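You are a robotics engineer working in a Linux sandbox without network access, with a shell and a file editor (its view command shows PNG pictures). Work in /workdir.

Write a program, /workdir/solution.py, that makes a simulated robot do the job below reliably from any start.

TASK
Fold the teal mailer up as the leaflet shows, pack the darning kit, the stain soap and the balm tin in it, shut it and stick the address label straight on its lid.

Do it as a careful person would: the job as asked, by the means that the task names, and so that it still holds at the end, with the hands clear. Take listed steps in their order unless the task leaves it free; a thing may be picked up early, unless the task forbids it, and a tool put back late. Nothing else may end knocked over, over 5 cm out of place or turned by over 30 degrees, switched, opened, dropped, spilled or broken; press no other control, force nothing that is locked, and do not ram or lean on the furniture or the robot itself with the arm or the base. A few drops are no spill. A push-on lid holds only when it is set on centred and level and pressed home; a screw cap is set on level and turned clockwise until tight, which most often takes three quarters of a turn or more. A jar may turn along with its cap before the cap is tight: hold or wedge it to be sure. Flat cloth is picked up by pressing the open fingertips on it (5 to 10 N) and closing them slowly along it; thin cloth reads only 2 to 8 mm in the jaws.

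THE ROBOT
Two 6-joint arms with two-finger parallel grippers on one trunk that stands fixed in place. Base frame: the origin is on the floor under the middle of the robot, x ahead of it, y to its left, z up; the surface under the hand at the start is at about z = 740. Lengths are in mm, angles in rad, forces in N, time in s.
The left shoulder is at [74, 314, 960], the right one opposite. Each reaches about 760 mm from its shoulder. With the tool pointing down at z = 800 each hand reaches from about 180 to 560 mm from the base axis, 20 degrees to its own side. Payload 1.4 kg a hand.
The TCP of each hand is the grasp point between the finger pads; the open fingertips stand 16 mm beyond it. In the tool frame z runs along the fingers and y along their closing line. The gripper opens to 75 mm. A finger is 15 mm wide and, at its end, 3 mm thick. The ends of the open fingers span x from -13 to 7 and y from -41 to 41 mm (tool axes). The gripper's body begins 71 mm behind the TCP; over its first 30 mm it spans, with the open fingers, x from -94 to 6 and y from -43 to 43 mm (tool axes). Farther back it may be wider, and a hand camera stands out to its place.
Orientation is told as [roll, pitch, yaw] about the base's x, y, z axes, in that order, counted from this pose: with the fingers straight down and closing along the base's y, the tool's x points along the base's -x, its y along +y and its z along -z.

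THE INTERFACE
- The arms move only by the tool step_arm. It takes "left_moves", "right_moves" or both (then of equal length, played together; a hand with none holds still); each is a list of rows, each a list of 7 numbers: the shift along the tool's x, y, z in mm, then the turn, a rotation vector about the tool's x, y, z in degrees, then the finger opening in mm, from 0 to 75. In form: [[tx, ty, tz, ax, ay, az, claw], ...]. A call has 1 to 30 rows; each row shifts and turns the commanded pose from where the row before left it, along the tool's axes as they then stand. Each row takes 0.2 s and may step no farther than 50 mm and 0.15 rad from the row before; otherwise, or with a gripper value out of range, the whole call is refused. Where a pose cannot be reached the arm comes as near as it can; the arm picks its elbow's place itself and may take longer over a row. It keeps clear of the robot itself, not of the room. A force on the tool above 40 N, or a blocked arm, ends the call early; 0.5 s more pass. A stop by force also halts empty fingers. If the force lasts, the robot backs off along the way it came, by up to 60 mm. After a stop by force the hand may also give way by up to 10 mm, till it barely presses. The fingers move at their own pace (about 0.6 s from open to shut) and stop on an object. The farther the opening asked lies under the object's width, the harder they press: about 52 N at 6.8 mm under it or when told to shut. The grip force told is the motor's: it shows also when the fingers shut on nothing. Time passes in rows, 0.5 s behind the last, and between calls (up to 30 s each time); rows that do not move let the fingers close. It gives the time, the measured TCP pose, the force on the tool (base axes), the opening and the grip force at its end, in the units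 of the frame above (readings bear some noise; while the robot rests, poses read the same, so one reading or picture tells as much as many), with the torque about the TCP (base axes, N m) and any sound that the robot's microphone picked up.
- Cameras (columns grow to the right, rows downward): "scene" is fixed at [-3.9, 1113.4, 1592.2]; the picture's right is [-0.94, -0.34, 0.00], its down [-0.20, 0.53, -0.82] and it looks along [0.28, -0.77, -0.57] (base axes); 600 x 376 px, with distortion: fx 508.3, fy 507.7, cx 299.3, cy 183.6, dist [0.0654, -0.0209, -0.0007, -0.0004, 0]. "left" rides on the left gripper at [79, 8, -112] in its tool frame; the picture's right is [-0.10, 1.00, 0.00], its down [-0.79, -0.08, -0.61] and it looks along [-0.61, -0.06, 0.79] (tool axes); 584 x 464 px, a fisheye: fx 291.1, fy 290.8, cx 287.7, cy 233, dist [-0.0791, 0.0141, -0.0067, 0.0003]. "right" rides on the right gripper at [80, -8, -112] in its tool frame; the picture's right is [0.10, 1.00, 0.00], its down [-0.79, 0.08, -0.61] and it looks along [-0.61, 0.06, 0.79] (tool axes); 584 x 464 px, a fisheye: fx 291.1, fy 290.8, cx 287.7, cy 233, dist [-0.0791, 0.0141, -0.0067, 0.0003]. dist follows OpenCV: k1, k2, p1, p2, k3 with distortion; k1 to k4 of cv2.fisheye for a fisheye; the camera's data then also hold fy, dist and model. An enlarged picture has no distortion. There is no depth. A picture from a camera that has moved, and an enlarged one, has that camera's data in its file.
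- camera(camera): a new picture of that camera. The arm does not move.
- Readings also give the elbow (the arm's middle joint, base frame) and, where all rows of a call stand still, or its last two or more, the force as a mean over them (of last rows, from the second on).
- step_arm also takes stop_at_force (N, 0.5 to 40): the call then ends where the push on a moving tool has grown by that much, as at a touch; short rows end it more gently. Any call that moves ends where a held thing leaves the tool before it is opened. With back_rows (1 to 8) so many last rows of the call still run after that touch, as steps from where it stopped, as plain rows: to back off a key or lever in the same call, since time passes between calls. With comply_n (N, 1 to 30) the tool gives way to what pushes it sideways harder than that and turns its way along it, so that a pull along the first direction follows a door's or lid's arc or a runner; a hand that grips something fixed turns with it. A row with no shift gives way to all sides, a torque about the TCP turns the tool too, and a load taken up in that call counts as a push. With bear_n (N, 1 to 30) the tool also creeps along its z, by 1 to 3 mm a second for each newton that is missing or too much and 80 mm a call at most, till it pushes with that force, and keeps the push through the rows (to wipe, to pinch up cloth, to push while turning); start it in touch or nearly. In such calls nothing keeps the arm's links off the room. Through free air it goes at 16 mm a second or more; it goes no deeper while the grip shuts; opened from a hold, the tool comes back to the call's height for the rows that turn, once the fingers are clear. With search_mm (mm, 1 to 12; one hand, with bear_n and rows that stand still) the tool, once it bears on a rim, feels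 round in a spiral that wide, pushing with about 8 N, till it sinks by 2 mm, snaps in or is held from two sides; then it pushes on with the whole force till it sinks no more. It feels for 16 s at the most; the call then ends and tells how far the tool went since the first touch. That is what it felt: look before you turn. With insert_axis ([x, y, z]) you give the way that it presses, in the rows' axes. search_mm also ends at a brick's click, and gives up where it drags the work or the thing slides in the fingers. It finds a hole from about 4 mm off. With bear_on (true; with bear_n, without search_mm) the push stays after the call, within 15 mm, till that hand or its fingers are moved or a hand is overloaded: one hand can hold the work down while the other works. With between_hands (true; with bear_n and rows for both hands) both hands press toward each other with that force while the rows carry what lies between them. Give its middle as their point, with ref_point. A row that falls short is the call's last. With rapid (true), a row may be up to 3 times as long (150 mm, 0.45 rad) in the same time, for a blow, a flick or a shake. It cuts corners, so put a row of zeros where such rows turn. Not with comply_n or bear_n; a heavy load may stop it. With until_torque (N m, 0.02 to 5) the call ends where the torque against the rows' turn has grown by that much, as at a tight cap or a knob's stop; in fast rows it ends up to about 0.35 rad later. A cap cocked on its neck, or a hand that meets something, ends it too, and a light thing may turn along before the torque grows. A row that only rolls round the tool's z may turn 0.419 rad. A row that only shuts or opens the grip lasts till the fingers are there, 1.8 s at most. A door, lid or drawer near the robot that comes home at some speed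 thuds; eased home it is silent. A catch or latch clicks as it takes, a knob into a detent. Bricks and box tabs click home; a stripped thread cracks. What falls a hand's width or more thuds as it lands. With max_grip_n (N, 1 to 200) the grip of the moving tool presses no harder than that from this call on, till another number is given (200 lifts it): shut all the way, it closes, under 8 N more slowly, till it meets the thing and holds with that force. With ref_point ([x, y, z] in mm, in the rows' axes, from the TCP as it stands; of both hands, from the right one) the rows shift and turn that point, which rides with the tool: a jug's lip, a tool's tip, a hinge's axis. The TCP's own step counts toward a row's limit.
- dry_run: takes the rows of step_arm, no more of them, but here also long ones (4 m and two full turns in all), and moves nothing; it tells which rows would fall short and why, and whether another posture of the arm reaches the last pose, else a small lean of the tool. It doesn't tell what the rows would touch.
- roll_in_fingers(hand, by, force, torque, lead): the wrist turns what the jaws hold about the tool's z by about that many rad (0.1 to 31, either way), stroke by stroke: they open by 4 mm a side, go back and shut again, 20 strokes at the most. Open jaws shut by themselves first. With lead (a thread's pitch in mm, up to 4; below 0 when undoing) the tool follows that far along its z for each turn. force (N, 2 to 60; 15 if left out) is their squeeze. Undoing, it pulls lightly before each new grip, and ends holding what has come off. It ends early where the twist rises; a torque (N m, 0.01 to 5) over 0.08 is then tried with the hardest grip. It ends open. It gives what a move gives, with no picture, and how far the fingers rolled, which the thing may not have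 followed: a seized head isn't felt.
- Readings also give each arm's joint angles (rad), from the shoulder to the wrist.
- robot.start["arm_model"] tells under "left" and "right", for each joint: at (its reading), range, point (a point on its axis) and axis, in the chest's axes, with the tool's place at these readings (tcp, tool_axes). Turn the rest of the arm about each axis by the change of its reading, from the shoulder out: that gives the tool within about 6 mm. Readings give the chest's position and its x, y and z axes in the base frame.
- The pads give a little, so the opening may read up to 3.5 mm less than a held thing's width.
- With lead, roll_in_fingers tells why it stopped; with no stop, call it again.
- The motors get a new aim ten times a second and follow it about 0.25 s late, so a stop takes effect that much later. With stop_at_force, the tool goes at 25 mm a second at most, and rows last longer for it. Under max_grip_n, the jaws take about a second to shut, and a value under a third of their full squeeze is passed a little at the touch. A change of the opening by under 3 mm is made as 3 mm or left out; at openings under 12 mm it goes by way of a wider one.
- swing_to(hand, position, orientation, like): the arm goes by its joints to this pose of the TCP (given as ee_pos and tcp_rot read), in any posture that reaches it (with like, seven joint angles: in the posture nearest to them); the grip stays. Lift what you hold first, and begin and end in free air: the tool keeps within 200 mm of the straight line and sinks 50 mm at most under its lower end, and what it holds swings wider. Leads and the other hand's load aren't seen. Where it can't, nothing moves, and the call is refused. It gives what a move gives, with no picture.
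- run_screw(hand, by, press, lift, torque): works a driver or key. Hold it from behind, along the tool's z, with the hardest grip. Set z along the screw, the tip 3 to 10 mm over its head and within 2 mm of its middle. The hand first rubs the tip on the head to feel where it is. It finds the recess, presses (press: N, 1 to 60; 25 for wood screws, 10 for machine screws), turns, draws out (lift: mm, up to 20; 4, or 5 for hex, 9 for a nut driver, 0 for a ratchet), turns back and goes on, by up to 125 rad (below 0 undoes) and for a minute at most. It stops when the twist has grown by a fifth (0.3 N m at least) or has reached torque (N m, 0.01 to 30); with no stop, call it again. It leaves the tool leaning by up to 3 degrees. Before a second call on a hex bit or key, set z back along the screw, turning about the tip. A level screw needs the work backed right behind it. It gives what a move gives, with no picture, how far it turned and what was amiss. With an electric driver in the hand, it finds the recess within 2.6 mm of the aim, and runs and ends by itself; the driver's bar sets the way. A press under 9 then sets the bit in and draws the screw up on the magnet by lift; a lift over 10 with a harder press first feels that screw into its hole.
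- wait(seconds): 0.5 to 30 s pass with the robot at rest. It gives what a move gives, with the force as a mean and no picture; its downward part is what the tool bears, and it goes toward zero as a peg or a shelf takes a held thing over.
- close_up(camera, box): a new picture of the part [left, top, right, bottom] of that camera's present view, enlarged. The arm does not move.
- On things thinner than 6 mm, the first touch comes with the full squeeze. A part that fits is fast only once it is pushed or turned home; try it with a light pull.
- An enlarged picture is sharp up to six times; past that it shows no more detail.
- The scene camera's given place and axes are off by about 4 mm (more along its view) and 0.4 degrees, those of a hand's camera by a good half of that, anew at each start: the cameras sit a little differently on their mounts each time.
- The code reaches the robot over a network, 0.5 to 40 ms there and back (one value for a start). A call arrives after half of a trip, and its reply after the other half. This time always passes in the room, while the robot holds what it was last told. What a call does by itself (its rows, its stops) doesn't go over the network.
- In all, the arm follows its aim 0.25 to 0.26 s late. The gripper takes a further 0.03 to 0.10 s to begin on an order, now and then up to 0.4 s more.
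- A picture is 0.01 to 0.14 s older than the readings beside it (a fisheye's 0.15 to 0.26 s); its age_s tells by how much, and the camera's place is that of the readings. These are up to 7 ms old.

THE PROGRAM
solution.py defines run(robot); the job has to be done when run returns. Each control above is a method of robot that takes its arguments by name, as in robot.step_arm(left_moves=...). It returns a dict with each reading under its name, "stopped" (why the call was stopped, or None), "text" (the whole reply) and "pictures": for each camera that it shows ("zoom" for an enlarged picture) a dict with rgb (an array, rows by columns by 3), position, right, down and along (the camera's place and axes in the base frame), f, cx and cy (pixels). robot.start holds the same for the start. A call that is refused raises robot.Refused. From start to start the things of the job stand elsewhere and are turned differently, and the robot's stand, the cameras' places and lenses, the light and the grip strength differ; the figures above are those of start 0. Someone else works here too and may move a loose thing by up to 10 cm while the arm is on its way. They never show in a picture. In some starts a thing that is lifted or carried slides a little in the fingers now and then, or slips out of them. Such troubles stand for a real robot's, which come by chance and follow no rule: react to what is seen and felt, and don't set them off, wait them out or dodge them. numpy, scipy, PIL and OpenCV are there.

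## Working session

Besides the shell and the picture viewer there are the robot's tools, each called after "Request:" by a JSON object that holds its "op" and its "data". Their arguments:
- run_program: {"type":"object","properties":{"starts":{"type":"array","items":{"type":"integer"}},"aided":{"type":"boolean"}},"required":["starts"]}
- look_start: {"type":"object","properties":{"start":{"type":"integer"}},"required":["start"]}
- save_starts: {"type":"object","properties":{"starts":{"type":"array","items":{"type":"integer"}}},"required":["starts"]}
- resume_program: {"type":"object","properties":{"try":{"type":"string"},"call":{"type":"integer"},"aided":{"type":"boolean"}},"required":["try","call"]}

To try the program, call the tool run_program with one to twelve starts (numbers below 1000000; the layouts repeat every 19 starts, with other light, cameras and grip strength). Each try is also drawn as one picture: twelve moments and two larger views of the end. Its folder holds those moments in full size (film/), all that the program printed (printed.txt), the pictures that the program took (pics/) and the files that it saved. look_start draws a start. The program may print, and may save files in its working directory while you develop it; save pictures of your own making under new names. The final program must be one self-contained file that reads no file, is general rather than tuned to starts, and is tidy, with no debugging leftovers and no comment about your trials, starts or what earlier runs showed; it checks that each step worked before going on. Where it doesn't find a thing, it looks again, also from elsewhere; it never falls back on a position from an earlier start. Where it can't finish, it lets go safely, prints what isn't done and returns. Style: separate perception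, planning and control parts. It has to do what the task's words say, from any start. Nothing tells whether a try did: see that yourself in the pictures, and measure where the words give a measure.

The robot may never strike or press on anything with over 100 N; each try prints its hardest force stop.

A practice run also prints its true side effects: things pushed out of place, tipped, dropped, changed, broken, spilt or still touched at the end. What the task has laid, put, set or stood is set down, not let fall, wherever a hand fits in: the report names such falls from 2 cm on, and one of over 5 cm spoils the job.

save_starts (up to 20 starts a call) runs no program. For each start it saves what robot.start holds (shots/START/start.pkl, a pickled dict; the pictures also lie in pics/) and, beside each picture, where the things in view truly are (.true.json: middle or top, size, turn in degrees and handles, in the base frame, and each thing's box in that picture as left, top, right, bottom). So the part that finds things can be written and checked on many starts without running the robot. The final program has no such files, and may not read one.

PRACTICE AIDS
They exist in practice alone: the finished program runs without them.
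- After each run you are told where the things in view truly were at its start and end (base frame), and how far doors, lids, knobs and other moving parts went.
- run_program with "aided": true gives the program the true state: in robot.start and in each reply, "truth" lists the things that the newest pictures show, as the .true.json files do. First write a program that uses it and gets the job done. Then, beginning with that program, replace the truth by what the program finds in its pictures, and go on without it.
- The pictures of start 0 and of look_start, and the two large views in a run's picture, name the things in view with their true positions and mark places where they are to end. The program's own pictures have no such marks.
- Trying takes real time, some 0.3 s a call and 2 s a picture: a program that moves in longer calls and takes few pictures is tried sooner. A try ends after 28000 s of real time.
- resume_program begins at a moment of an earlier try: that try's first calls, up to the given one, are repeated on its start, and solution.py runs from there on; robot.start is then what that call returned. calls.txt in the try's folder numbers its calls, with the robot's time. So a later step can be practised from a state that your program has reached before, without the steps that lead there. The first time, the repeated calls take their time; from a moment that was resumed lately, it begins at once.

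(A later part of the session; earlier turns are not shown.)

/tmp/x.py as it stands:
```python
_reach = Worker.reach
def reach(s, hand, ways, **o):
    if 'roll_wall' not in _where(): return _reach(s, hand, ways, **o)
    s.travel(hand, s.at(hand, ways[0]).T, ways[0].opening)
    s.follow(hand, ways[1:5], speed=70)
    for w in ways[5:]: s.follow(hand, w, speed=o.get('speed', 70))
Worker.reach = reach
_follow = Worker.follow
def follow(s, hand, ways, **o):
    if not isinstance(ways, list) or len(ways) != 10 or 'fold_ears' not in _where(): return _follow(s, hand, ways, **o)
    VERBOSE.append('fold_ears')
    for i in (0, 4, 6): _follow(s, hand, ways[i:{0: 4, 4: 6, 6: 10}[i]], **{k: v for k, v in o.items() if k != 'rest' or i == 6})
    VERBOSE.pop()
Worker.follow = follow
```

```bash
cd /workdir; cat hooks.py; cat verbose.txt; ls /tmp/x.py; wc -l src/*.py; cat src/job.py; cat src/folding.py
```

```text
LAST = 9
_cal = Eyes.calibrate
def _calibrate(s, sightings, blank):
    T, size = _cal(s, sightings, blank); U = SPY.thing('teal mailer')
    say('calib', len(sightings), 'worst', np.sort(size)[-3:], 'gauge', _err(T, U))
    if U is not None: SPY.G = T @ inv(U)
    return T, size
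Eyes.calibrate = _calibrate
def _dump(v): return dict(name=v.name, rgb=v.rgb, pose=v.pose, clear=v.clear > .5, f=v.f, centre=v.centre, dist=v.dist, fisheye=v.fisheye)
_acc = Worker.accept; NFIT = [0]
def _accept(s, fit, spread):
    U = SPY.thing('teal mailer'); f = SPY.folds(); NFIT[0] += 1
    say('  fit%d c%d v%d sup %.2f n%d' % (NFIT[0], SPY.calls, len(fit.views), fit.support, fit.hits.sum()), 'err', _err(fit.mailer.T, U),
        ' '.join('%s%.0f~%.0f/%s' % (_abbr(k), fit.mailer.folds[k], d, '%.0f' % f[k] if k in f else '?') for k, d in zip(fit.loose, fit.doubt[6:])), _where()[8:44])
    return _acc(s, fit, spread)
Worker.accept = _accept
_fm = fit_mailer; NFM = [0]
def fit_mailer(views, guess, spread, loose):
    fit = _fm(views, guess, spread, loose)
    if SPY.job.room.feeder is not None:
        NFM[0] += 1; pickle.dump(dict(views=[_dump(v) for v in views], guess=(guess.T, guess.folds), spread=spread, loose=loose, fit=(fit.mailer.T, fit.mailer.folds), truth=(SPY.thing('teal mailer'), SPY.folds())), open('look%03d.pkl' % SPY.calls, 'wb'))
        if fit.support < .8 or fit.doubt[[0, 1, 5]].max() > 1: say('   weak c%d v%d sup %.2f' % (SPY.calls, len(views), fit.support), fit.doubt[[0, 1, 5]])
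    return fit
_li = Packer.look_at_item
def _look_at_item(s, name, view=None):
    d = _li(s, name, view); say('  item', name, 'moved %.0f' % d, 'err', _err(s.room.items[name], SPY.thing(name), 180)); return d
Packer.look_at_item = _look_at_item
_pi = Worker.pinch
def _pinch(s, hand, a, b):
    r = _pi(s, hand, a, b); say('  pinch', hand, s.mover[hand].width, r); return r
Worker.pinch = _pinch
def after(job, spy, i):
    r = job.room
    if i == 0: say('far %.0f' % (r.far - apply(r.mailer.T, (316, 0, 0))[0]), 'label', _err(r.label, spy.thing('address label')), *['| ' + _err(T, spy.thing(n), 180) for n, T in r.items.items()])
    if i == 1: say('  places', *['%s %.0f,%.0f,%.0f' % (k, *T[:2, 3], heading(T)) for k, T in job.places.items()])
def failed(job, spy):
    job.eyes.close_up(apply(job.room.mailer.T, (0, 0, 60)), 260)
    for h in SIDE: job.eyes.take(h)
VERBOSE = open('/workdir/verbose.txt').read().split() if os.path.exists('/workdir/verbose.txt') else []
_mv = Mover.move
def _move(s, paths, *a, **k):
    try: _mv(s, paths, *a, **k)
    finally:
        names = [f.name for f in traceback.extract_stack()]
        if any(v in names for v in VERBOSE):
            U = SPY.thing('teal mailer'); U = inv(SPY.job.room.mailer.T if U is None else U); line = [f.lineno for f in traceback.extract_stack() if f.name in VERBOSE][-1]
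            say('    @%d c%d' % (line, SPY.calls), *['%s tip%s lag%s a%.0f w%.1f' % (h[0], np.round(apply(U @ s[h].pose, (0, 0, 16))), np.round(apply(U @ s[h].pose, (0, 0, 16)) - apply(U @ s[h].aim, (0, 0, 16))), gap(s[h].pose, s[h].aim)[1], s[h].width) for h in paths], SPY.brief()[5:])
Mover.move = _move
if os.path.exists('/tmp/x.py'): exec(open('/tmp/x.py').read())
if SPY.job.places:
    for _k, _s in STAGES.items(): SPY.job.places.setdefault(_k, lying(*_s.nominal))
_fsol = fit_solid
def fit_solid(views, name, T, *a, **k):
    R, m = _fsol(views, name, T, *a, **k)
    pickle.dump(dict(views=[dict(_dump(v), table=v.table) for v in views], name=name, T=T, a=a, k=k, fit=(R, m), truth=SPY.all.get('address label' if name == 'label' else name), G=SPY.G), open('solid%03d.pkl' % SPY.calls, 'wb'))
    if name == 'label' and SPY.job.places and m > 2: say('  label c%d misfit %.1f' % (SPY.calls, m), None if R is None else (np.round((inv(T) @ R)[:3, 3], 1), np.degrees(rotvec((inv(T) @ R)[:3, :3])), np.round(R[:3, 3]), round(heading(R), 1)), 'true', [(apply(SPY.G, t['centre']).round(), t['yaw'] + 90 + round(heading(SPY.G), 1), t['tilt']) for t in [SPY.all.get('address label')] if t], _where()[:40])
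    return R, m

_fol = fit_on_lid
def fit_on_lid(view, lid, corners, T, spread):
    R, m = _fol(view, lid, corners, T, spread); t = SPY.all.get('address label')
    pickle.dump(dict(view=_dump(view), lid=lid, corners=corners, T=T, spread=spread, truth=t, G=SPY.G, box=SPY.thing('teal mailer')), open('lid%03d.pkl' % SPY.calls, 'wb'))
    say('  label c%d onlid misfit %.1f' % (SPY.calls, m), None if R is None else (np.round((inv(T) @ R)[:3, 3], 1), np.degrees(rotvec((inv(T) @ R)[:3, :3]))), 'eye', apply(inv(lid), view.pose[:3, 3]).round(),
        'true in box', apply(inv(SPY.thing('teal mailer')) @ SPY.G, t['centre']).round(), t['yaw'] - SPY.all['teal mailer']['yaw'], t['tilt'])
    return R, m
_fbe = fold_by_edge
def fold_by_edge(view, mailer, name, *a, **k):
    r = _fbe(view, mailer, name, *a, **k); say('  edge', name, r, SPY.folds().get(name)); return r
roll_wall lock_wall
/tmp/x.py
   252 src/arms.py
   127 src/body.py
    96 src/camera.py
   112 src/closing.py
   109 src/eyes.py
   234 src/folding.py
   201 src/geom.py
    19 src/job.py
    86 src/labelling.py
    70 src/mailer.py
   168 src/outline.py
   173 src/packing.py
   360 src/plans.py
    73 src/room.py
   250 src/stages.py
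    72 src/survey.py
   197 src/things.py
   129 src/worker.py
  2728 total
from functools import partial
from packing import *
from closing import *
from labelling import *


class Job(Packer, Closer, Labeller):
    def steps(self):
        def side(hand):
            return [partial(step, hand) for step in (self.fold_ears, self.raise_flap, self.roll_wall, self.lock_wall)]
        return [self.survey, self.make_room, self.drag_blank, self.grip_lid, self.crease_back_wall, self.raise_front_wall,
                *side('left'), self.change_hands, *side('right'), self.pack, self.crease_tuck, self.fold_wings, self.shut_lid,
                self.stick_label, self.smooth_label]


def run(robot):
    job = Job(robot)
    for step in job.steps():
        step()
import numpy as np
from worker import *


class Folder(Worker):
    """Folds the flat blank up into an open box. Each crease is taken far beyond square, since it springs back."""

    def drag_blank(self):
        arms = self.mover.arms
        for attempt in range(4):
            self.inspect('left', near=scoop_ways()[0], target=(80, 40, 0))
            here, goal = self.room.mailer.T, self.places['scoop']
            if attempt or not can_drag(here, goal):
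                goal = place_for_scoop(arms, self.room.fixed(), here)
            room = STAGES['scoop'].room(arms, here, self.room.fixed())
            if np.allclose(here, goal, atol=0.01) or room > 8 - 5 * attempt and (attempt or np.hypot(*gap(here, goal)) < 20):
                return
            ways = {h: best_drag(arms, h, here, goal, self.room.fixed())[1] for h in SIDE}
            self.approach({h: ways[h][0] for h in SIDE})
            self.mover.move({h: self.at(h, ways[h][1]) for h in SIDE}, rest=1)
            self.mover.move({h: self.at(h, ways[h][2:4]) for h in SIDE}, speed=40)
            self.mover.move({h: placed(goal, h, ways[h][4]) for h in SIDE}, speed=60, turn=15, rest=2)
            self.mover.move({h: placed(goal, h, ways[h][5:]) for h in SIDE})
            self.expect(T=goal)
        raise Trouble('the blank cannot be drawn into reach')

    def scoop(self):
        """Gets a finger of the left hand under the lid's wing."""
        scoop, stop = scoop_ways(), backstop_ways()
        self.approach({'left': scoop[0], 'right': stop[0]})
        self.mover.move({'left': self.at('left', scoop[1]), 'right': self.at('right', stop[1])}, rest=1)
        self.mover.move({'left': self.at('left', scoop[2:4]), 'right': self.at('right', stop[2:4])}, speed=50, rest=2)
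        for way in scoop[4:]:
            self.follow('left', way, speed=50)
        self.follow('right', stop[4:])

    def grip_lid(self):
        """Raises the lid with the back wall, and pinches it with the left hand."""
        loose = {'back': 10, 'lid': 4, 'left wing': 6}
        for attempt in range(5):
            start = max(self.fold('back') - 8, 10)
            if start > 10:
                self.reach('left', [raise_lid_way(start, 70), raise_lid_way(start)])
            else:
                self.scoop()
            pin = max((pin_base_ways(x) for x in (0, 7, 14, 21)),
                      key=lambda ways: min(room_for(self.mover.arms, 'right', self.at('right', ways), []), 10))
            self.inspect('right', loose, pin[0], TIPPED, (60, 0, 0))
            self.expect(T=levelled(self.room.mailer.T))
            self.reach('right', pin, speed=70, rest=1)
            self.follow('left', [raise_lid_way(a) for a in (10, 20, 35, 50, 65, 80) if a >= start] + [lid_way(78, 7, opening=30)])
            self.follow('left', lid_way(82, 8), rest=3)
            held = 1.2 < self.mover['left'].width < 4.5
            if not held:
                self.back_off('left', 50, 90)
            self.follow('right', [Way(push=NO_PUSH), pin[0]])
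            self.expect({'back': 80 if held else 20, 'lid': 7 * held, 'left wing': 0})
            self.rest('right')
            if held:
                return
            self.inspect('left', loose | {'back': 25}, scoop_ways()[0], target=(80, 40, 0))
        raise Trouble('the lid cannot be raised')

    def crease_back_wall(self):
        """The left hand lays the lid over the base, and the right one presses the back wall down."""
        goal, right = self.places['back'], self.mover['right']
        over = (self.at('left', [lid_way(62, 4)])
                + placed(self.places['upright'] @ pose((8, 0, 0)), 'left', [lid_way(62, 4)])
                + placed(self.places['upright'], 'left', [lid_way(85, 8), lid_way(106, 8)])
                + placed(goal, 'left', [lid_way(114, 8), lid_way(126, 9), lid_way(141, 9), Way(push=(0, 0, -3))]))
        self.mover.go('left', over, speed=60, turn=20, rest=2)
        self.expect({'back': 138, 'lid': 8}, goal)
        self.inspect('right', {'back': 4, 'lid': 5}, press_back_way(138, 50))
        mailer = self.room.mailer
        grip = inv(mailer.T @ panel_pose('lid', mailer.folds)) @ self.mover['left'].pose
        self.reach('right', [press_back_way(138, 50), press_back_way(138, 6)], rest=1)
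        for angle, force in ((141, 8), (146, 16), (150, 22), (154, 24), (156, 27), (157, 30)):
            self.mover.move({'right': self.at('right', press_back_way(angle, force=force)),
                             'left': self.at('left', lid_way(angle, min(4, 155 - angle), grip, push=(0, 0, -2)))},
                            speed=50, rest=3)
            if force >= 24:
                self.mover.wait(12)
                if apply(right.pose, (0, 0, TIP))[2] < mailer.T[2, 3] + 18:
                    break
        self.follow('right', [press_back_way(146), press_back_way(138, 10), press_back_way(138, 50)])
        self.rest('right')
        self.follow('left', lid_way(125, 5, grip), speed=80, turn=25)
        self.mover.go('left', placed(self.places['front'], 'left', lid_way(102, 2)), speed=80, turn=25)
        self.expect({'back': 100, 'lid': 0, 'left back ear': -44, 'right back ear': -44}, self.places['front'])

    def raise_front_wall(self):
        """The left hand rocks the mailer by its lid, so that the right one can pinch the front wall and bend it up."""
        goal = self.places['front']
        self.mover.go('left', placed(goal, 'left', [lid_way(92), lid_way(80, tilt=10), lid_way(74, tilt=26)]),
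                      speed=80, turn=20, rest=2)
        self.expect({'back': 82, 'lid': -8}, goal @ rocked(22))
        for attempt in range(3):
            self.inspect('right', {'back': 10, 'lid': 10, 'left back ear': 12, 'right back ear': 12},
                         front_way(0, 28, 75, 90), TIPPED, (-30, 0, 20))
            tilt = np.degrees(np.arcsin(-self.room.mailer.T[2, 0]))
            self.reach('right', [front_way(0, 50 - tilt, 75, back) for back in (80, 0)], rest=1)
            if self.pinch('right', 1.2, 8):
                break
            self.back_off('right', 75, 80)
        else:
            raise Trouble('the front wall cannot be gripped')
        level, steps = levelled(self.room.mailer.T @ inv(rocked(tilt))), ((16, 40), (7, 65), (0, 90))
        self.mover.move({'right': [placed(level @ rocked(t), 'right', front_way(a)) for t, a in steps] + [Way(push=(0, 0, -8))],
                         'left': placed(goal, 'left', [lid_way(88 - t / 2, tilt=t) for t, _ in steps] + [Way()])},
                        turn=25, rest=2)
        if self.mover['right'].width < 1.2:
            raise Trouble('the front wall has slipped')
        self.mover.go('left', placed(goal, 'left', wing_back_ways()[:3]), speed=80, rest=3)
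        self.mover.go('left', placed(goal, 'left', wing_back_ways()[3:]))
        self.expect({'front': 88, 'back': 88, 'lid': 0}, level)
        self.rest('left')
        self.follow('right', front_way(FRONT_HELD, push=(0, 0, -8)), turn=20)
        self.carry('right', 'left')

    def has_slid(self, hand):
        return gap(self.mover[hand].pose, self.mover[hand].aim)[0] > 18

    def carry(self, hand, stage, force=14.0):
        """Slides the mailer to its place for a stage, and holds it down there."""
        goal, arm, self.stage = self.places[stage], self.mover[hand], stage
        held = arm.aim
        if self.has_slid(hand):
            held = pose(arm.pose[:3, 3], exp_rot(rotvec(arm.pose[:3, :3] @ held[:3, :3].T) * EZ) @ held[:3, :3])
        self.mover.go(hand, [Way(held, push=(0, 0, -2)), goal @ inv(levelled(self.room.mailer.T)) @ held], speed=60, turn=20)
        self.mover.press(hand, force)
        self.expect(T=goal)

    def inspect_held(self, hand, loose, near, target):
        """Looks at the mailer that the other hand holds, which brings it back to its place where its grip has slid."""
        holder = OTHER[hand]
        fit = self.inspect(hand, loose, near, target=target)
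        if not self.has_slid(holder):
            return fit
        self.rest(hand)
        self.carry(holder, self.stage, -self.mover[holder].push[2])
        return self.inspect(hand, loose, near, target=target)

    def inspect_side(self, hand, parts, near):
        loose = {'front': 3, 'back': 5, 'lid': 5} | {f'{hand} {part}': spread for part, spread in parts.items()}
        return self.inspect_held(hand, loose, near, (0, SIDE[hand] * 55, 40))

    def fold_ears(self, hand):
        self.inspect_side(hand, {'back ear': 12}, ear_ways('front')[0][0])
        for wall in ('front', 'back'):
            name, (approach, fold, away) = f'{hand} {wall} ear', ear_ways(wall)
            for attempt in range(3):
                self.reach(hand, approach, rest=1)
                self.follow(hand, fold, speed=70, rest=2)
                self.mover.wait(8)
                self.follow(hand, away, speed=100)
                self.expect({name: 82})
                view = self.inspect_side(hand, {f'{wall} ear': 25}, away[-1]).views[-1]
                self.expect({name: fold_by_edge(view, self.room.mailer, name, range(-45, 116, 2)) or 60})
                if self.fold(name) > 78 - 10 * attempt:
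                    break
            else:
                raise Trouble(f'the {name} does not stay folded')

    def raise_flap(self, hand):
        """The holding hand tips the mailer, so that this one gets under the side flap and breaks its crease."""
        holder, name = OTHER[hand], f'{hand} outer'
        under, (up, away) = under_flap_ways(hand), raise_flap_ways()
        for attempt in range(3):
            held = self.mover.state(holder)
            tipped = self.at(holder, Way(tipped_for(hand))).T @ inv(self.room.mailer.T) @ held.T
            self.reach(hand, under[:2])
            self.mover.go(holder, [Way(push=NO_PUSH), tipped], turn=15, rest=2)
            self.follow(hand, under[2:], speed=80, rest=1)
            self.mover.go(holder, [held.T, held], turn=15, rest=1)
            self.follow(hand, up, speed=70, rest=2)
            self.follow(hand, away, speed=110)
            self.expect({name: 40})
            self.inspect_side(hand, {'outer': 20, 'top': 4, 'inner': 4}, roll_ways()[0])
            if self.fold(name) > 22:
                return
        raise Trouble(f'the {hand} side wall cannot be raised')

    def roll_wall(self, hand):
        """Rolls the flap over the ears and squeezes it into a double wall."""
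        arm, self.mover.clicks = self.mover[hand], 0
        self.reach(hand, roll_ways(self.fold(f'{hand} outer') - 8), speed=70, rest=2)
        self.follow(hand, wall_way(32, 0, y=96.5), rest=3)
        for attempt in range(6):
            if arm.width < 10:
                break
            self.follow(hand, [Way(opening=min(arm.width + 7, 75)), wall_way(15, y=97.5)], rest=1)
            self.pinch(hand, 0, 10)
        if not 6 < arm.width < 10:
            raise Trouble(f'the {hand} wall does not close')
        self.mover.wait(4)
        self.expect(side_done(hand))

    def lock_wall(self, hand):
        """Slides the inner wall down under a light grip and presses on its top, till both its tabs have clicked in."""
        arm, T = self.mover[hand], self.room.mailer.T
        T = T @ pose((0, apply(inv(T) @ arm.pose, (0, 0, 10))[1] - SIDE[hand] * 99.5, 0))
        for attempt in range(4):
            for stroke in range(2):
                if self.mover.clicks < 2:
                    self.mover.go(hand, placed(T, hand, [Way(opening=20, push=NO_PUSH), wall_way(30)]), rest=1, max_grip_n=10)
                    self.mover.go(hand, Way(opening=0), rest=9)
                    self.mover.go(hand, placed(T, hand, wall_way(18, push=(0, 0, -15))), speed=30, rest=2)
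            self.mover.go(hand, [Way(arm.pose, push=NO_PUSH), Way(opening=30)], rest=1, max_grip_n=200)
            self.mover.go(hand, placed(T, hand, [wall_way(92), wall_top_way(90), wall_top_way(79)]), rest=1)
            for force in (3, 10, 20):
                self.mover.go(hand, placed(T, hand, wall_top_way(70, force)), speed=40, rest=2)
            self.mover.go(hand, placed(T, hand, [Way(push=NO_PUSH), wall_top_way(100)]))
            if self.mover.clicks >= 2 or attempt == 3:
                break
            self.mover.go(hand, placed(T, hand, [wall_way(92, 36), wall_way(30)]))
        if not self.mover.clicks:
            raise Trouble(f'the tabs of the {hand} wall do not click in')

    def hold_wall(self):
        """The left hand takes the box by its left wall."""
        for attempt in range(3):
            self.inspect('left', {'back': 3, 'lid': 5}, wall_hold_way(100))
            self.approach({'left': wall_hold_way(100, 40)})
            self.follow('left', wall_hold_way(), rest=1)
            if self.pinch('left', 6, 11):
                return
            self.follow('left', [Way(opening=40), wall_hold_way(100)])
        raise Trouble('the left wall cannot be gripped')

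    def change_hands(self):
        self.hold_wall()
        self.back_off('right', 40, 80)
        self.rest('right')
        self.carry('left', 'right')
```

```bash
cd /workdir; sed -i 's/^LAST = 9/LAST = 20/' hooks.py; : > verbose.txt; mv /tmp/x.py /tmp/x_roll.py; cat src/plans.py; cat src/worker.py
```

```text
import numpy as np
from geom import *
from mailer import *
from things import *


class Way:
    """A waypoint: the tool's true pose, its opening and the force it exerts; what is left out stays as it was."""

    def __init__(self, T=None, opening=None, push=None):
        self.T, self.opening, self.push = T, opening, None if push is None else np.array(push, float)

    def after(self, last):
        return Way(last.T if self.T is None else self.T, last.opening if self.opening is None else self.opening,
                   last.push if self.push is None else self.push)

    def toward(self, other, share):
        return Way(blend(self.T, other.T, share), self.opening + share * (other.opening - self.opening),
                   self.push + share * (other.push - self.push))


# Ways are laid out in the mailer's frame for a hand that works on its left side; placed() mirrors them for the right.
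UPRIGHT = tool_axes(-EZ, -EX)
NO_PUSH = (0, 0, 0)


def placed(T, hand, ways):
    """Ways in the base frame, from ways in the frame T."""
    if isinstance(ways, Way):
        return placed(T, hand, [ways])[0]
    S = np.diag([1.0, SIDE[hand], 1, 1])
    return [Way(None if w.T is None else T @ S @ w.T @ S, w.opening,
                None if w.push is None else T[:3, :3] @ S[:3, :3] @ w.push) for w in ways]


def tip_at(point, R, x=0.0, y=0.0, back=0.0):
    """The tool's pose that puts the point (x, y) of its fingertips' plane at a place, or so far back from it."""
    return pose(point, R) @ pose((-x, -y, -TIP - back))


def slanted(forward=0.0, inward=0.0, yaw=0.0):
    """The upright tool, turned by yaw and then with its fingers pointing forward and toward the mailer's middle."""
    return rot(EX, -inward) @ rot(EY, -forward) @ rot(EZ, -yaw) @ UPRIGHT


def on_panel(name, folds, x, y, under=0.0):
    """A point of the flat blank after folding; under is its distance from the card's middle on the outer side."""
    return apply(panel_pose(name, folds), (x, y, CARD / 2 - under))


def drag_ways(turn=30.0):
    """A fingertip goes down into the corner between the side flap and the back ear, pulls there, and leaves."""
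    R = tool_axes((0.3, -0.05, -1), (-cosd(turn), sind(turn), 0))
    points = (84, 172, 60), (84, 172, 15), (84, 172, -6), (70, 163, -6), (62, 162, -6), (80, 170, 0), (90, 172, 50)
    return [Way(tip_at(p, R), 0) for p in points]


def scoop_ways():
    """The outer finger pushes the wing's edge up by friction, turns its flat side under it and slides in."""
    def way(y, z, tilt, twist=0, yaw=10):
        R = rot(EZ, -yaw) @ rot(EX, -tilt) @ rot(EY, -twist) @ UPRIGHT
        return Way(tip_at((203, 150 + y, z), R, -6, 37.5), 75)
    return [way(18, 45, 12), way(13, 8, 12), way(13, -12, 12), way(-16, -10, 12),
            way(-16, 19, 12), way(-16, 19, 12, 32), way(-16, 19, 56, 32), way(-32, 12, 58, 10, -12)]


def backstop_ways():
    """A fingertip at the other wing's edge, which keeps the blank from sliding while it is scooped."""
    return [Way(tip_at((203, 150 + y, z), slanted(22, 5), 7, -3), 0)
            for y, z in ((18, 45), (13, 8), (13, -8), (-14, -6), (13, 5), (13, 45))]


def pin_base_ways(x=0.0):
    """A fingertip holds the base down, x behind its middle."""
    R = tool_axes((0.12, -0.05, -1), (0.24 - x / 130, 0.97, 0))
    return [Way(tip_at((x, 58, z), R), 0, (0, 0, -force)) for z, force in ((45, 0), (12, 0), (2, 0), (2, 18))]


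def raise_lid_way(angle, back=0.0):
    """The outer finger under the lid, with lid and back wall at an angle."""
    turn, slope = np.interp(angle, (30, 90), (-12, 28)), np.interp(angle, (0, 70, 100), (32, 10, 0))
    y, depth = (np.interp(angle, (10, 20), pair) for pair in ((115, 76), (32, 14)))
    R = rot(EZ, -turn) @ rot(EX, slope - 90) @ UPRIGHT
    point = (np.interp(angle, (10, 60), (197, 194)), y, -1.5 - depth * np.tan(np.radians(slope)))
    return Way(panel_pose('back', {'back': angle}) @ tip_at(point, R, 0, 17.5, back), 35)


LID_GRIP = tip_at((194, 76, 0), rot(EZ, -33) @ rot(EX, -90) @ UPRIGHT)


def lid_way(back, lid=0.0, grip=LID_GRIP, tilt=0.0, opening=0.0, push=NO_PUSH):
    """The lid pinched from the side; tilt rocks the mailer backward, so that its front comes off the table."""
    return Way(rocked(tilt) @ panel_pose('lid', {'back': back, 'lid': lid}) @ grip, opening, push)


def rocked(tilt):
    return hinge((112, 0, 0), EY, tilt)


def press_back_way(angle, under=0.0, force=0.0):
    """A fingertip on the outside of the back wall, which leans in over the base."""
    R = tool_axes((0.05, -0.21, -1), (-0.82, 0.57, 0))
    return Way(tip_at(on_panel('back', {'back': angle}, 120, 40, under + 1.5), R), 0, (-0.25 * force, 0, -force))


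FRONT_HELD = 91.5


def front_way(angle, slope=0.0, opening=0.0, back=0.0, push=NO_PUSH):
    """The front wall pinched near one end."""
    R = rot(EY, slope) @ tool_axes((cosd(30), -sind(30), 0), EY)
    return Way(panel_pose('front', {'front': angle}) @ tip_at((-94, 66, CARD / 2), R, back=back), opening, push)


def ear_way(wall, angle, reach=42.0, z=14.0, off=7.0, force=0.0):
    """A fingertip on the outside of an ear of the upright front or back wall."""
    if wall == 'front':
        s, R = -1, tool_axes((0.176, -0.839, -1), (-0.94, 0.342, 0))
    else:
        yaw, forward, inward = (np.interp(angle, (35, 90, 110, 130, 150, 165), values) for values in (
            (0, 42, 52, 54, 60, 72), (15, 21, 24, 38, 48, 48), (52, 46, 48, 52, 50, 43)))
        s, R = 1, rot(EY, -forward) @ slanted(0, inward, -yaw)
    point = (s * (64 - reach * sind(angle) + off * cosd(angle)), 100 + reach * cosd(angle) + off * sind(angle), z)
    return Way(tip_at(point, R), 0, (-s * force * cosd(angle), -force * sind(angle), 0))


def ear_ways(wall):
    """The ways to an ear, through its fold and away again; the finger lifts the back ear, lest it drag on the base."""
    if wall == 'front':
        approach = [ear_way(wall, -45, 90, 90), ear_way(wall, -45, 75, 30), ear_way(wall, -45, 54)]
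        fold = [ear_way(wall, a) for a in (-10, 20, 50, 75, 100, 125, 145, 165)]
    else:
        round_it = [Way(tip_at(p, slanted(15, 52)), 0)
                    for p in ((60, 230, 60), (138, 190, 25), (135, 135, 12), (100, 138, 12), (72, 143, 12))]
        approach = round_it[:3]
        fold = round_it[3:] + [ear_way(wall, a, reach, z, force=force) for a, reach, z, force in (
            (15, 44, 12, 3), (35, 44, 15, 5), (50, 44, 17, 5), (75, 43, 18, 5), (100, 42, 17, 4), (125, 42, 15, 3),
            (145, 42, 14, 2), (162, 42, 14, 2))]
    away = [ear_way(wall, a) for a in (135, 110, 85)] + [ear_way(wall, 70, off=15), ear_way(wall, 70, 60, 70, 70)]
    return approach, fold, away


def flap_point(outer, inner, reach, under):
    """A point on the outside of the inner wall; inner is the sum of the two creases on the wall's top."""
    folds = {'left outer': outer, 'left top': inner / 2, 'left inner': inner / 2}
    return on_panel('left inner', folds, 0, 178 + reach, under + 1.5)


def flap_push(angle, force):
    return 0, -force * sind(angle), force * cosd(angle)


def under_flap_ways(hand):
    """The outer finger goes under the side flap, while the other hand tips the mailer."""
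    R, (x, low) = rot(EZ, 15) @ slanted(10, 52), ((-28, 12) if hand == 'left' else (-10, 33))
    return [Way(tip_at(p, R, 0, 37.5), 75) for p in ((x, 270, 100), (x, 262, low), (x, 225, low), (-14, 198, 33))]


def raise_flap_ways():
    """The ways that break the outer wall's crease, and those that lead away."""
    def way(outer, tilt, x, reach, forward, force):
        R = rot(EY, -forward) @ slanted(0, tilt)
        return Way(tip_at(flap_point(outer, 0, reach, 2) + (x, 0, 0), R, 0, 37.5), 75, flap_push(outer, force))
    return ([way(22, 55, -12, 27, 10, 2), way(36, 55, -14, 25, 12, 3), way(55, 44, -22, 30, 24, 2),
             way(72, 32, -25, 35, 24, 2), way(92, 24, -25, 35, 24, 2)],
            [way(70, 35, -25, 40, 24, 0), way(45, 48, -25, 45, 24, 0), way(36, 50, -25, 110, 10, 0)])


def roll_ways(outer=34.0):
    """The inner finger rolls the flap over the ears, till the jaws straddle the double wall."""
    def way(outer, inner, tilt, opening, force, reach, under=3, forward=22):
        point = flap_point(outer, inner, reach, under) + (-20, 0, 0)
        return Way(tip_at(point, slanted(forward, tilt), 0, -opening / 2), opening, flap_push(outer + inner, force))
    return [way(outer, 0, 42, 0, 0, 95, forward=15), way(outer + 2, 0, 42, 0, 0, 42, forward=15),
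            way(55, 0, 36, 20, 2, 42, forward=20), way(75, 0, 25, 50, 2, 38), way(92, 0, 15, 75, 2, 32),
            way(92, 30, 8, 75, 4, 31), way(92, 65, 0, 75, 6, 33), way(92, 100, -7, 75, 6, 37, 1),
            way(91, 130, -7, 66, 4, 46, 0), way(90, 156, -3, 36, 2, 48, 0)]


def wall_way(z, opening=None, push=NO_PUSH, x=-20.0, y=99.5, forward=22.0):
    """The jaws over the double side wall."""
    return Way(tip_at((x, y, z), slanted(forward)), opening, push)


def wall_top_way(z, force=0.0):
    """A fingertip across the inner edge of the double wall's top."""
    return Way(tip_at((-5, 95.5, z), slanted(22, 8, -55)), 0, (0, 0, -force))


def wall_hold_way(z=35.0, opening=None):
    return wall_way(z, opening, x=-22, forward=27)


def tuck_twist_way(lid, tuck, lean, opening=10.0, back=0.0):
    """The tuck flap between the fingers, whose tips lie at its crease."""
    point = on_panel('tuck', {'back': 90, 'lid': lid, 'tuck': tuck}, 257, 30)
    return Way(tip_at(point, rot(EY, -lean) @ rot(EX, -30) @ tool_axes(-EZ, EY), back=back), opening)


def tuck_twist_ways():
    way = tuck_twist_way
    return ([way(0, 0, 10, 40, 70), way(0, 0, 10, 40), way(0, 0, 8, 14)],
            [way(-3, 20, 28), way(-6, 50, 54), way(-10, 75, 75), way(-12, 95, 93)],
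            [way(-5, 70, 68), way(0, 50, 52, 30), way(0, 50, 52, 30, 85)])


def wing_twist_way(angle, lead=0.0, opening=10.0, back=0.0):
    """The wing between the fingers, whose tips lie at its crease."""
    T, pitch = panel_pose('left wing', {'back': 90, 'left wing': angle}), np.interp(angle, (0, 70), (30, 17))
    R = T[:3, :3] @ rot(EX, lead) @ tool_axes((-sind(pitch), -cosd(pitch), 0), -EX)
    return Way(tip_at(apply(T, (198.5, 102, CARD / 2)), R, back=back), opening)


def wing_twist_ways():
    """The ways in, through the twist and out."""
    way = wing_twist_way
    return ([way(0, 0, 45, 80), way(0, 0, 45)], [way(0), way(20, 6), way(55, 6), way(90, 7)],
            [way(50), way(48, 0, 30), way(48, 0, 30, 80)])


def wing_back_ways():
    """From the grip on the lid, the jaws bend the wing back out of the side flap's way, lean the lid back and leave."""
    way = wing_twist_way
    return [lid_way(88, opening=12), way(0), way(-28, -7), Way(shifted(way(-8).T, (12, 0, 0))),
            Way(shifted(way(-6).T, (5, 0, 0)), 45), Way(shifted(way(-6, back=80).T, (5, 0, 0)), 45)]


def wing_way(lid, wing, opening, force=0.0, down=0.0, under=3.0, back=0.0):
    """One finger on the outside of the wing and the other behind the lid; shut, they lay the wing on the lid."""
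    folds = {'back': 90, 'lid': lid, 'left wing': wing}
    L, low = panel_pose('lid', folds)[:3, :3], np.clip(lid / 55, 0, 1)
    pitch = 24 + 21 * low
    R = rot(EY, 3) @ L @ rot(EX, -10 * low) @ tool_axes((-sind(pitch), -cosd(pitch), 0), EX)
    point = on_panel('left wing', folds, 216.5, 92 + np.interp(wing, (130, 178), (40, 34)), under)
    push = (0, panel_pose('left wing', folds)[1, 2] * force, -down)
    return Way(tip_at(point, R, 0, np.sign(R[:, 1] @ L[:, 2]) * opening / 2, back), opening, push)


def wing_fold_ways(wing=48.0):
    return ([wing_way(3, wing - 3, 50, under=15, back=45), wing_way(3, wing - 3, 50, under=15), wing_way(3, wing, 50, under=10)],
            [wing_way(3, *w) for w in ((65, 58, 1.5), (90, 60, 3), (110, 56, 4), (130, 42, 4), (155, 22, 2), (178, 0, 0))])


def wing_release_ways(lid):
    return [wing_way(lid, *w) for w in ((155, 24), (130, 46), (100, 62), (80, 62))] + [wing_way(lid, 80, 62, back=60)]


def lower_lid_way(lid, inward, down):
    way = wing_way(lid, 178, 0, down=down)
    return Way(way.T, 0, way.push - inward * vec(cosd(lid), 0, sind(lid)))


def across_lid(lean):
    return rot(EY, -lean) @ rot(EX, -22) @ tool_axes(-EZ, EY)


def knee_way(lid, tuck, opening, lean, force=0.0, down=0.0, up=0.0):
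    """One finger on the outside of the tuck flap and the other behind the lid."""
    folds, R = {'back': 90, 'lid': lid, 'tuck': tuck}, across_lid(lean)
    push = panel_pose('tuck', folds)[:3, 2] * force - down * EZ
    return Way(tip_at(on_panel('tuck', folds, 295, 25, 3) + up * EZ, R, 0, -np.sign(R[0, 1]) * opening / 2), opening, push)


def knee_grip_way(lid, tuck=114.0, down=4.0, along=62.0):
    """The jaws across the corner between the tuck flap and the lid, with the rear finger so far along the lid."""
    folds = {'back': 90, 'lid': lid, 'tuck': tuck}
    span = on_panel('tuck', folds, 295, 0, 3) - on_panel('lid', folds, 132.5 + along, 0, 3)
    return knee_way(lid, tuck, np.linalg.norm(span), -np.degrees(np.arctan2(span[2], -span[0])), down=down)


def knee_ways(lid, tuck):
    """The ways to the tuck flap of the half lowered lid, those that fold it, and those that lead it into the box."""
    return ([knee_way(lid, tuck, 72, 0, up=up) for up in (50, 8)],
            [knee_way(lid, *w) for w in ((55, 72, 0, 2), (75, 75, 0, 3.5), (95, 75, -2, 5), (110, 72, -5, 5.5))],
            [knee_grip_way(lid)] + [Way(knee_grip_way(a).T) for a in (52, 60, 68)])


def press_lid_way(lid, opening=0.0, force=0.0, under=3.0, lean=10.0, along=100.0):
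    """The rear finger on the lid, so far along it."""
    R = across_lid(lean)
    point = on_panel('lid', {'back': 90, 'lid': lid}, 132.5 + along, 25, under)
    return Way(tip_at(point, R, 0, np.sign(R[0, 1]) * opening / 2), opening, (0, 0, -force))


def lid_down_ways():
    """The front finger lets the tuck flap go, while the rear one pushes the lid on down."""
    return [press_lid_way(lid, 75, force, under, lean, 62) for lid, force, under, lean in (
        (73, 6, 3, 4), (82, 9, 3, -6), (90, 13, 3, -10), (90, 0, 3, -10), (90, 0, 50, -5))]


LID_TOP = 70.0
# In the order of packing: where the item is set down in the box, and the hand's leans that fit in there.
PACKING = {'darning kit': (pose((0, 30, CARD)), (27, 23, 32)),
           'stain soap': (pose((0, -26, CARD)), (27, 23, 32)),
           'balm tin': (pose((8, -4, CARD + 4), rot(EZ, -70) @ rot(EX, 10)), (20, 16, 25))}
CLEAR_OF_WINGS = 75.0


def item_way(lean, z, opening=None, yaw=0.0):
    """The jaws across an item, in the item's frame, with the item z above its place."""
    return Way(tip_at((0, 0, z + 3 + 7 * abs(sind(lean))), rot(EZ, yaw) @ slanted(lean)), opening)


def shove_ways(x, y, width):
    """The shut fingertips go down beside an item that lies at (x, y) in the box, and push it toward its wall."""
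    start, end = abs(y) - width / 2 - 15, CLEAR_OF_WINGS - width - 4
    points = (start, 90), (start, 30), (start, CARD + 2), (end, CARD + 2), (end - 10, 12), (end - 14, 90)
    return [Way(tip_at((np.clip(x + 6, -3, 14), np.sign(y) * p, z), slanted(27)), 0) for p, z in points]


def rake_ways(size, lean):
    """The parted fingertips go down behind an item and draw it nearer; x runs away from the arm."""
    points = (size + 22, 60), (size + 22, 6), (size - 95, 6), (size - 75, 50)
    return [Way(tip_at((x, 0, z), slanted(lean)), 26) for x, z in points]


LABEL_BITE = 14.0
LAY_PITCH = 40.0
LABEL_ON_LID = pose((2, 0, LID_TOP - 1))


def label_way(grip, inside, z, opening=None):
    """The fingertips so far inside the label's near end, in the label's frame; grip is (pitch, turn, camera's side)."""
    pitch, turn, side = grip
    R = rot(EY, pitch) @ rot(EZ, turn) @ tool_axes(EX, side * EY)
    return Way(tip_at((inside - LABEL[0] / 2, 0, z), R), opening)


def pick_label_ways(grip):
    """The ways to the label, those on which the shutting jaws bend its end up, and those that peel it off."""
    bent = 30 - LABEL_BITE
    return ([label_way(grip, -30, 45, 30), label_way(grip, -15, 0, 30), label_way(grip, 15, 0, 30)],
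            [label_way(grip, 30 - bent * cosd(grip[0]), bent * sind(grip[0]) - 2, 6), Way(opening=0)],
            [label_way(grip, inside, z) for inside, z in ((24, 25), (32, 48), (25, 90))])


def lay_label_ways(grip):
    """The label's far end meets the lid first; the held end then comes down in an arc about it."""
    grip, free = (LAY_PITCH, *grip[1:]), LABEL[0] - LABEL_BITE
    arc = [label_way(grip, LABEL[0] - np.sqrt(free ** 2 - min(z, 53) ** 2) + 2, z) for z in (90, 60, 48, 36, 22, 9)]
    return arc, [label_way(grip, LABEL_BITE, 9, 10), label_way(grip, -12, 8), label_way(grip, -14, 45)]


def show_label_way(grip):
    """The label hangs over the middle of the lid."""
    return label_way((LAY_PITCH, *grip[1:]), 22, 88)


def held_label(grip):
    """A well held label's axes at the fingertips, in the tool's frame."""
    return inv(label_way((0, *grip[1:]), LABEL[0] / 2, 0).T)


def hold_label_way(z, force=0.0):
    """A fingertip on the label's far end, clear of the hand that lays it."""
    return Way(tip_at((30, 8, z), rot(EX, -35) @ slanted(-10, 0, -90)), 0, (0, 0, -force))


def smooth_label_way(x, y, z, force=0.0):
    return Way(tip_at((x, y, z), slanted(12, 12)), 0, (0, 0, -force))
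import numpy as np
from geom import *
from mailer import *
from arms import *
from body import *
from outline import *
from things import *
from eyes import *
from room import *
from plans import *
from stages import *

LYING = (8, 8, 1, 0.2, 0.2, 4)
SHOVED = (50, 50, 1, 0.2, 0.2, 15)
TIPPED = (10, 10, 6, 3, 6, 4)


class Worker:
    """Gets about and looks round."""

    def __init__(self, robot):
        self.mover = Mover(robot)
        self.eyes = Eyes(robot, self.mover)
        self.room = Room()
        self.places, self.stage = {}, None

    def router(self, hand, opening=None, margin=0.0):
        other = self.mover[OTHER[hand]]
        opening = self.mover[hand].opening if opening is None else opening
        return Router(self.mover[hand], opening, taken_up(other, other.q, other.command_q, other.width),
                      [(T, half + margin) for T, half in self.room.blocks()])

    def travel(self, hand, goal, opening=None, rest=0, margin=0.0):
        """Takes the hand through free air to a pose or a posture; margin makes room for what it holds."""
        arm = self.mover[hand]
        if goal.shape == (4, 4):
            seed = arm.posture(goal)
            if seed is None or arm.chain.margin(seed) < 0:
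                raise Trouble(f'the {hand} hand cannot reach {np.round(goal[:3, 3])}')
            goal = arm.joints_for(goal, seed)[0]
        widest = max(arm.opening, opening or 0)
        for attempt in range(3):
            router = self.router(hand, widest, margin)
            try:
                return self.mover.swing(hand, router.route(arm.command_q, goal, 15 * attempt), opening, rest)
            except Stopped:
                if attempt == 2:
                    raise

    def rest(self, hand):
        """Takes the hand up and out of the way."""
        self.travel(hand, pose((270, SIDE[hand] * 400, TABLE + 230), DOWN))

    def at(self, hand, ways):
        return placed(self.room.mailer.T, hand, ways)

    def follow(self, hand, ways, **options):
        """Straight through ways that are given in the mailer's frame."""
        self.mover.go(hand, self.at(hand, ways), **options)

    def reach(self, hand, ways, **options):
        """Through free air to the first of the ways in the mailer's frame, then straight through the others."""
        self.travel(hand, self.at(hand, ways[0]).T, ways[0].opening)
        self.follow(hand, ways[1:] or ways, **options)

    def back_off(self, hand, opening, distance):
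        """Stops pushing, opens the jaws and draws the hand back along its fingers."""
        self.mover.go(hand, [Way(push=NO_PUSH), Way(opening=opening), self.mover[hand].aim @ pose((0, 0, -distance))])

    def pinch(self, hand, least, most):
        """Shuts the jaws; tells whether they hold something of the expected thickness."""
        self.mover.go(hand, Way(opening=0), rest=3)
        return least < self.mover[hand].width < most

    def expect(self, folds=None, T=None):
        self.room.mailer = self.room.mailer.changed(T, folds)

    def fold(self, name):
        return self.room.mailer.folds[name]

    def view_from(self, hand, target, distances, slopes, near=None, shun=(), size=45.0):
        """A picture of the target from a free posture, near the given one and away from the shunned eyes."""
        router = self.router(hand)
        near = self.mover[hand].q if near is None else near
        points = (vantage_points(router, target, distances, slopes, size=size)
                  or vantage_points(router, target, distances, slopes, 1800, 1, size)
                  or vantage_points(router, target, (200, 480), (25, 90), 900, size=size))
        points.sort(key=lambda p: router.distance(p[0], near) + sum(3 * max(0, 160 - np.linalg.norm(p[1] - e)) for e in shun))
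        for q, _ in points[:3]:
            try:
                self.travel(hand, q, rest=2)
                return self.eyes.take(hand)
            except Trouble:
                continue
        raise Trouble(f'the {hand} hand finds no place to look from')

    def accept(self, fit, spread):
        T = fit.mailer.T
        self.room.mailer = fit.mailer if spread is TIPPED else fit.mailer.changed(pose(T[:3, 3], rot(EZ, heading(T))))
        return fit

    def inspect(self, hand, loose=None, near=None, spread=LYING, target=(0, 0, 50), slopes=(35, 80)):
        """Finds the mailer anew, with the loose folds, from near a way that the hand is about to take."""
        guess, views, loose = self.room.mailer, [], loose or {}
        if spread is not TIPPED:
            guess = guess.changed(levelled(guess.T))
        near = None if near is None else self.mover[hand].posture(self.at(hand, near).T)
        for attempt in range(4):
            far = 70 * (attempt > 1)
            views.append(self.view_from(hand, apply(guess.T, target), (260 + far, 340 + far), slopes, near,
                                        [view.pose[:3, 3] for view in views]))
            fit = fit_mailer(views, guess, spread, loose)
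            if fit.support < 0.7 and spread is not TIPPED:
                fit = max(fit, fit_mailer(views, guess, SHOVED, loose), key=lambda f: f.support)
            if fit.support > 0.8 - 0.06 * attempt and fit.doubt[[0, 1, 5]].max() < 1 + 0.2 * attempt:
                return self.accept(fit, spread)
        raise Trouble('the mailer does not look as it should')

    def approach(self, starts, loose=None, margin=0.0):
        """Takes the hands to where their ways start, and makes sure from there that the free mailer has not moved."""
        first = next(iter(starts))
        for attempt in range(4):
            for hand in reversed(starts):
                self.travel(hand, self.at(hand, starts[hand]).T, starts[hand].opening, 2 * (hand == first), margin)
            fit = Fit([self.eyes.take(first)], self.room.mailer, (3, 3, 1, 0.2, 0.2, 1.5), loose or {}, reach=12.0)
            if fit.support > 0.6 - 0.1 * attempt:
                return self.accept(fit, LYING)
            self.inspect(first, loose, starts[first])
        raise Trouble('the mailer does not stay where it is')
```

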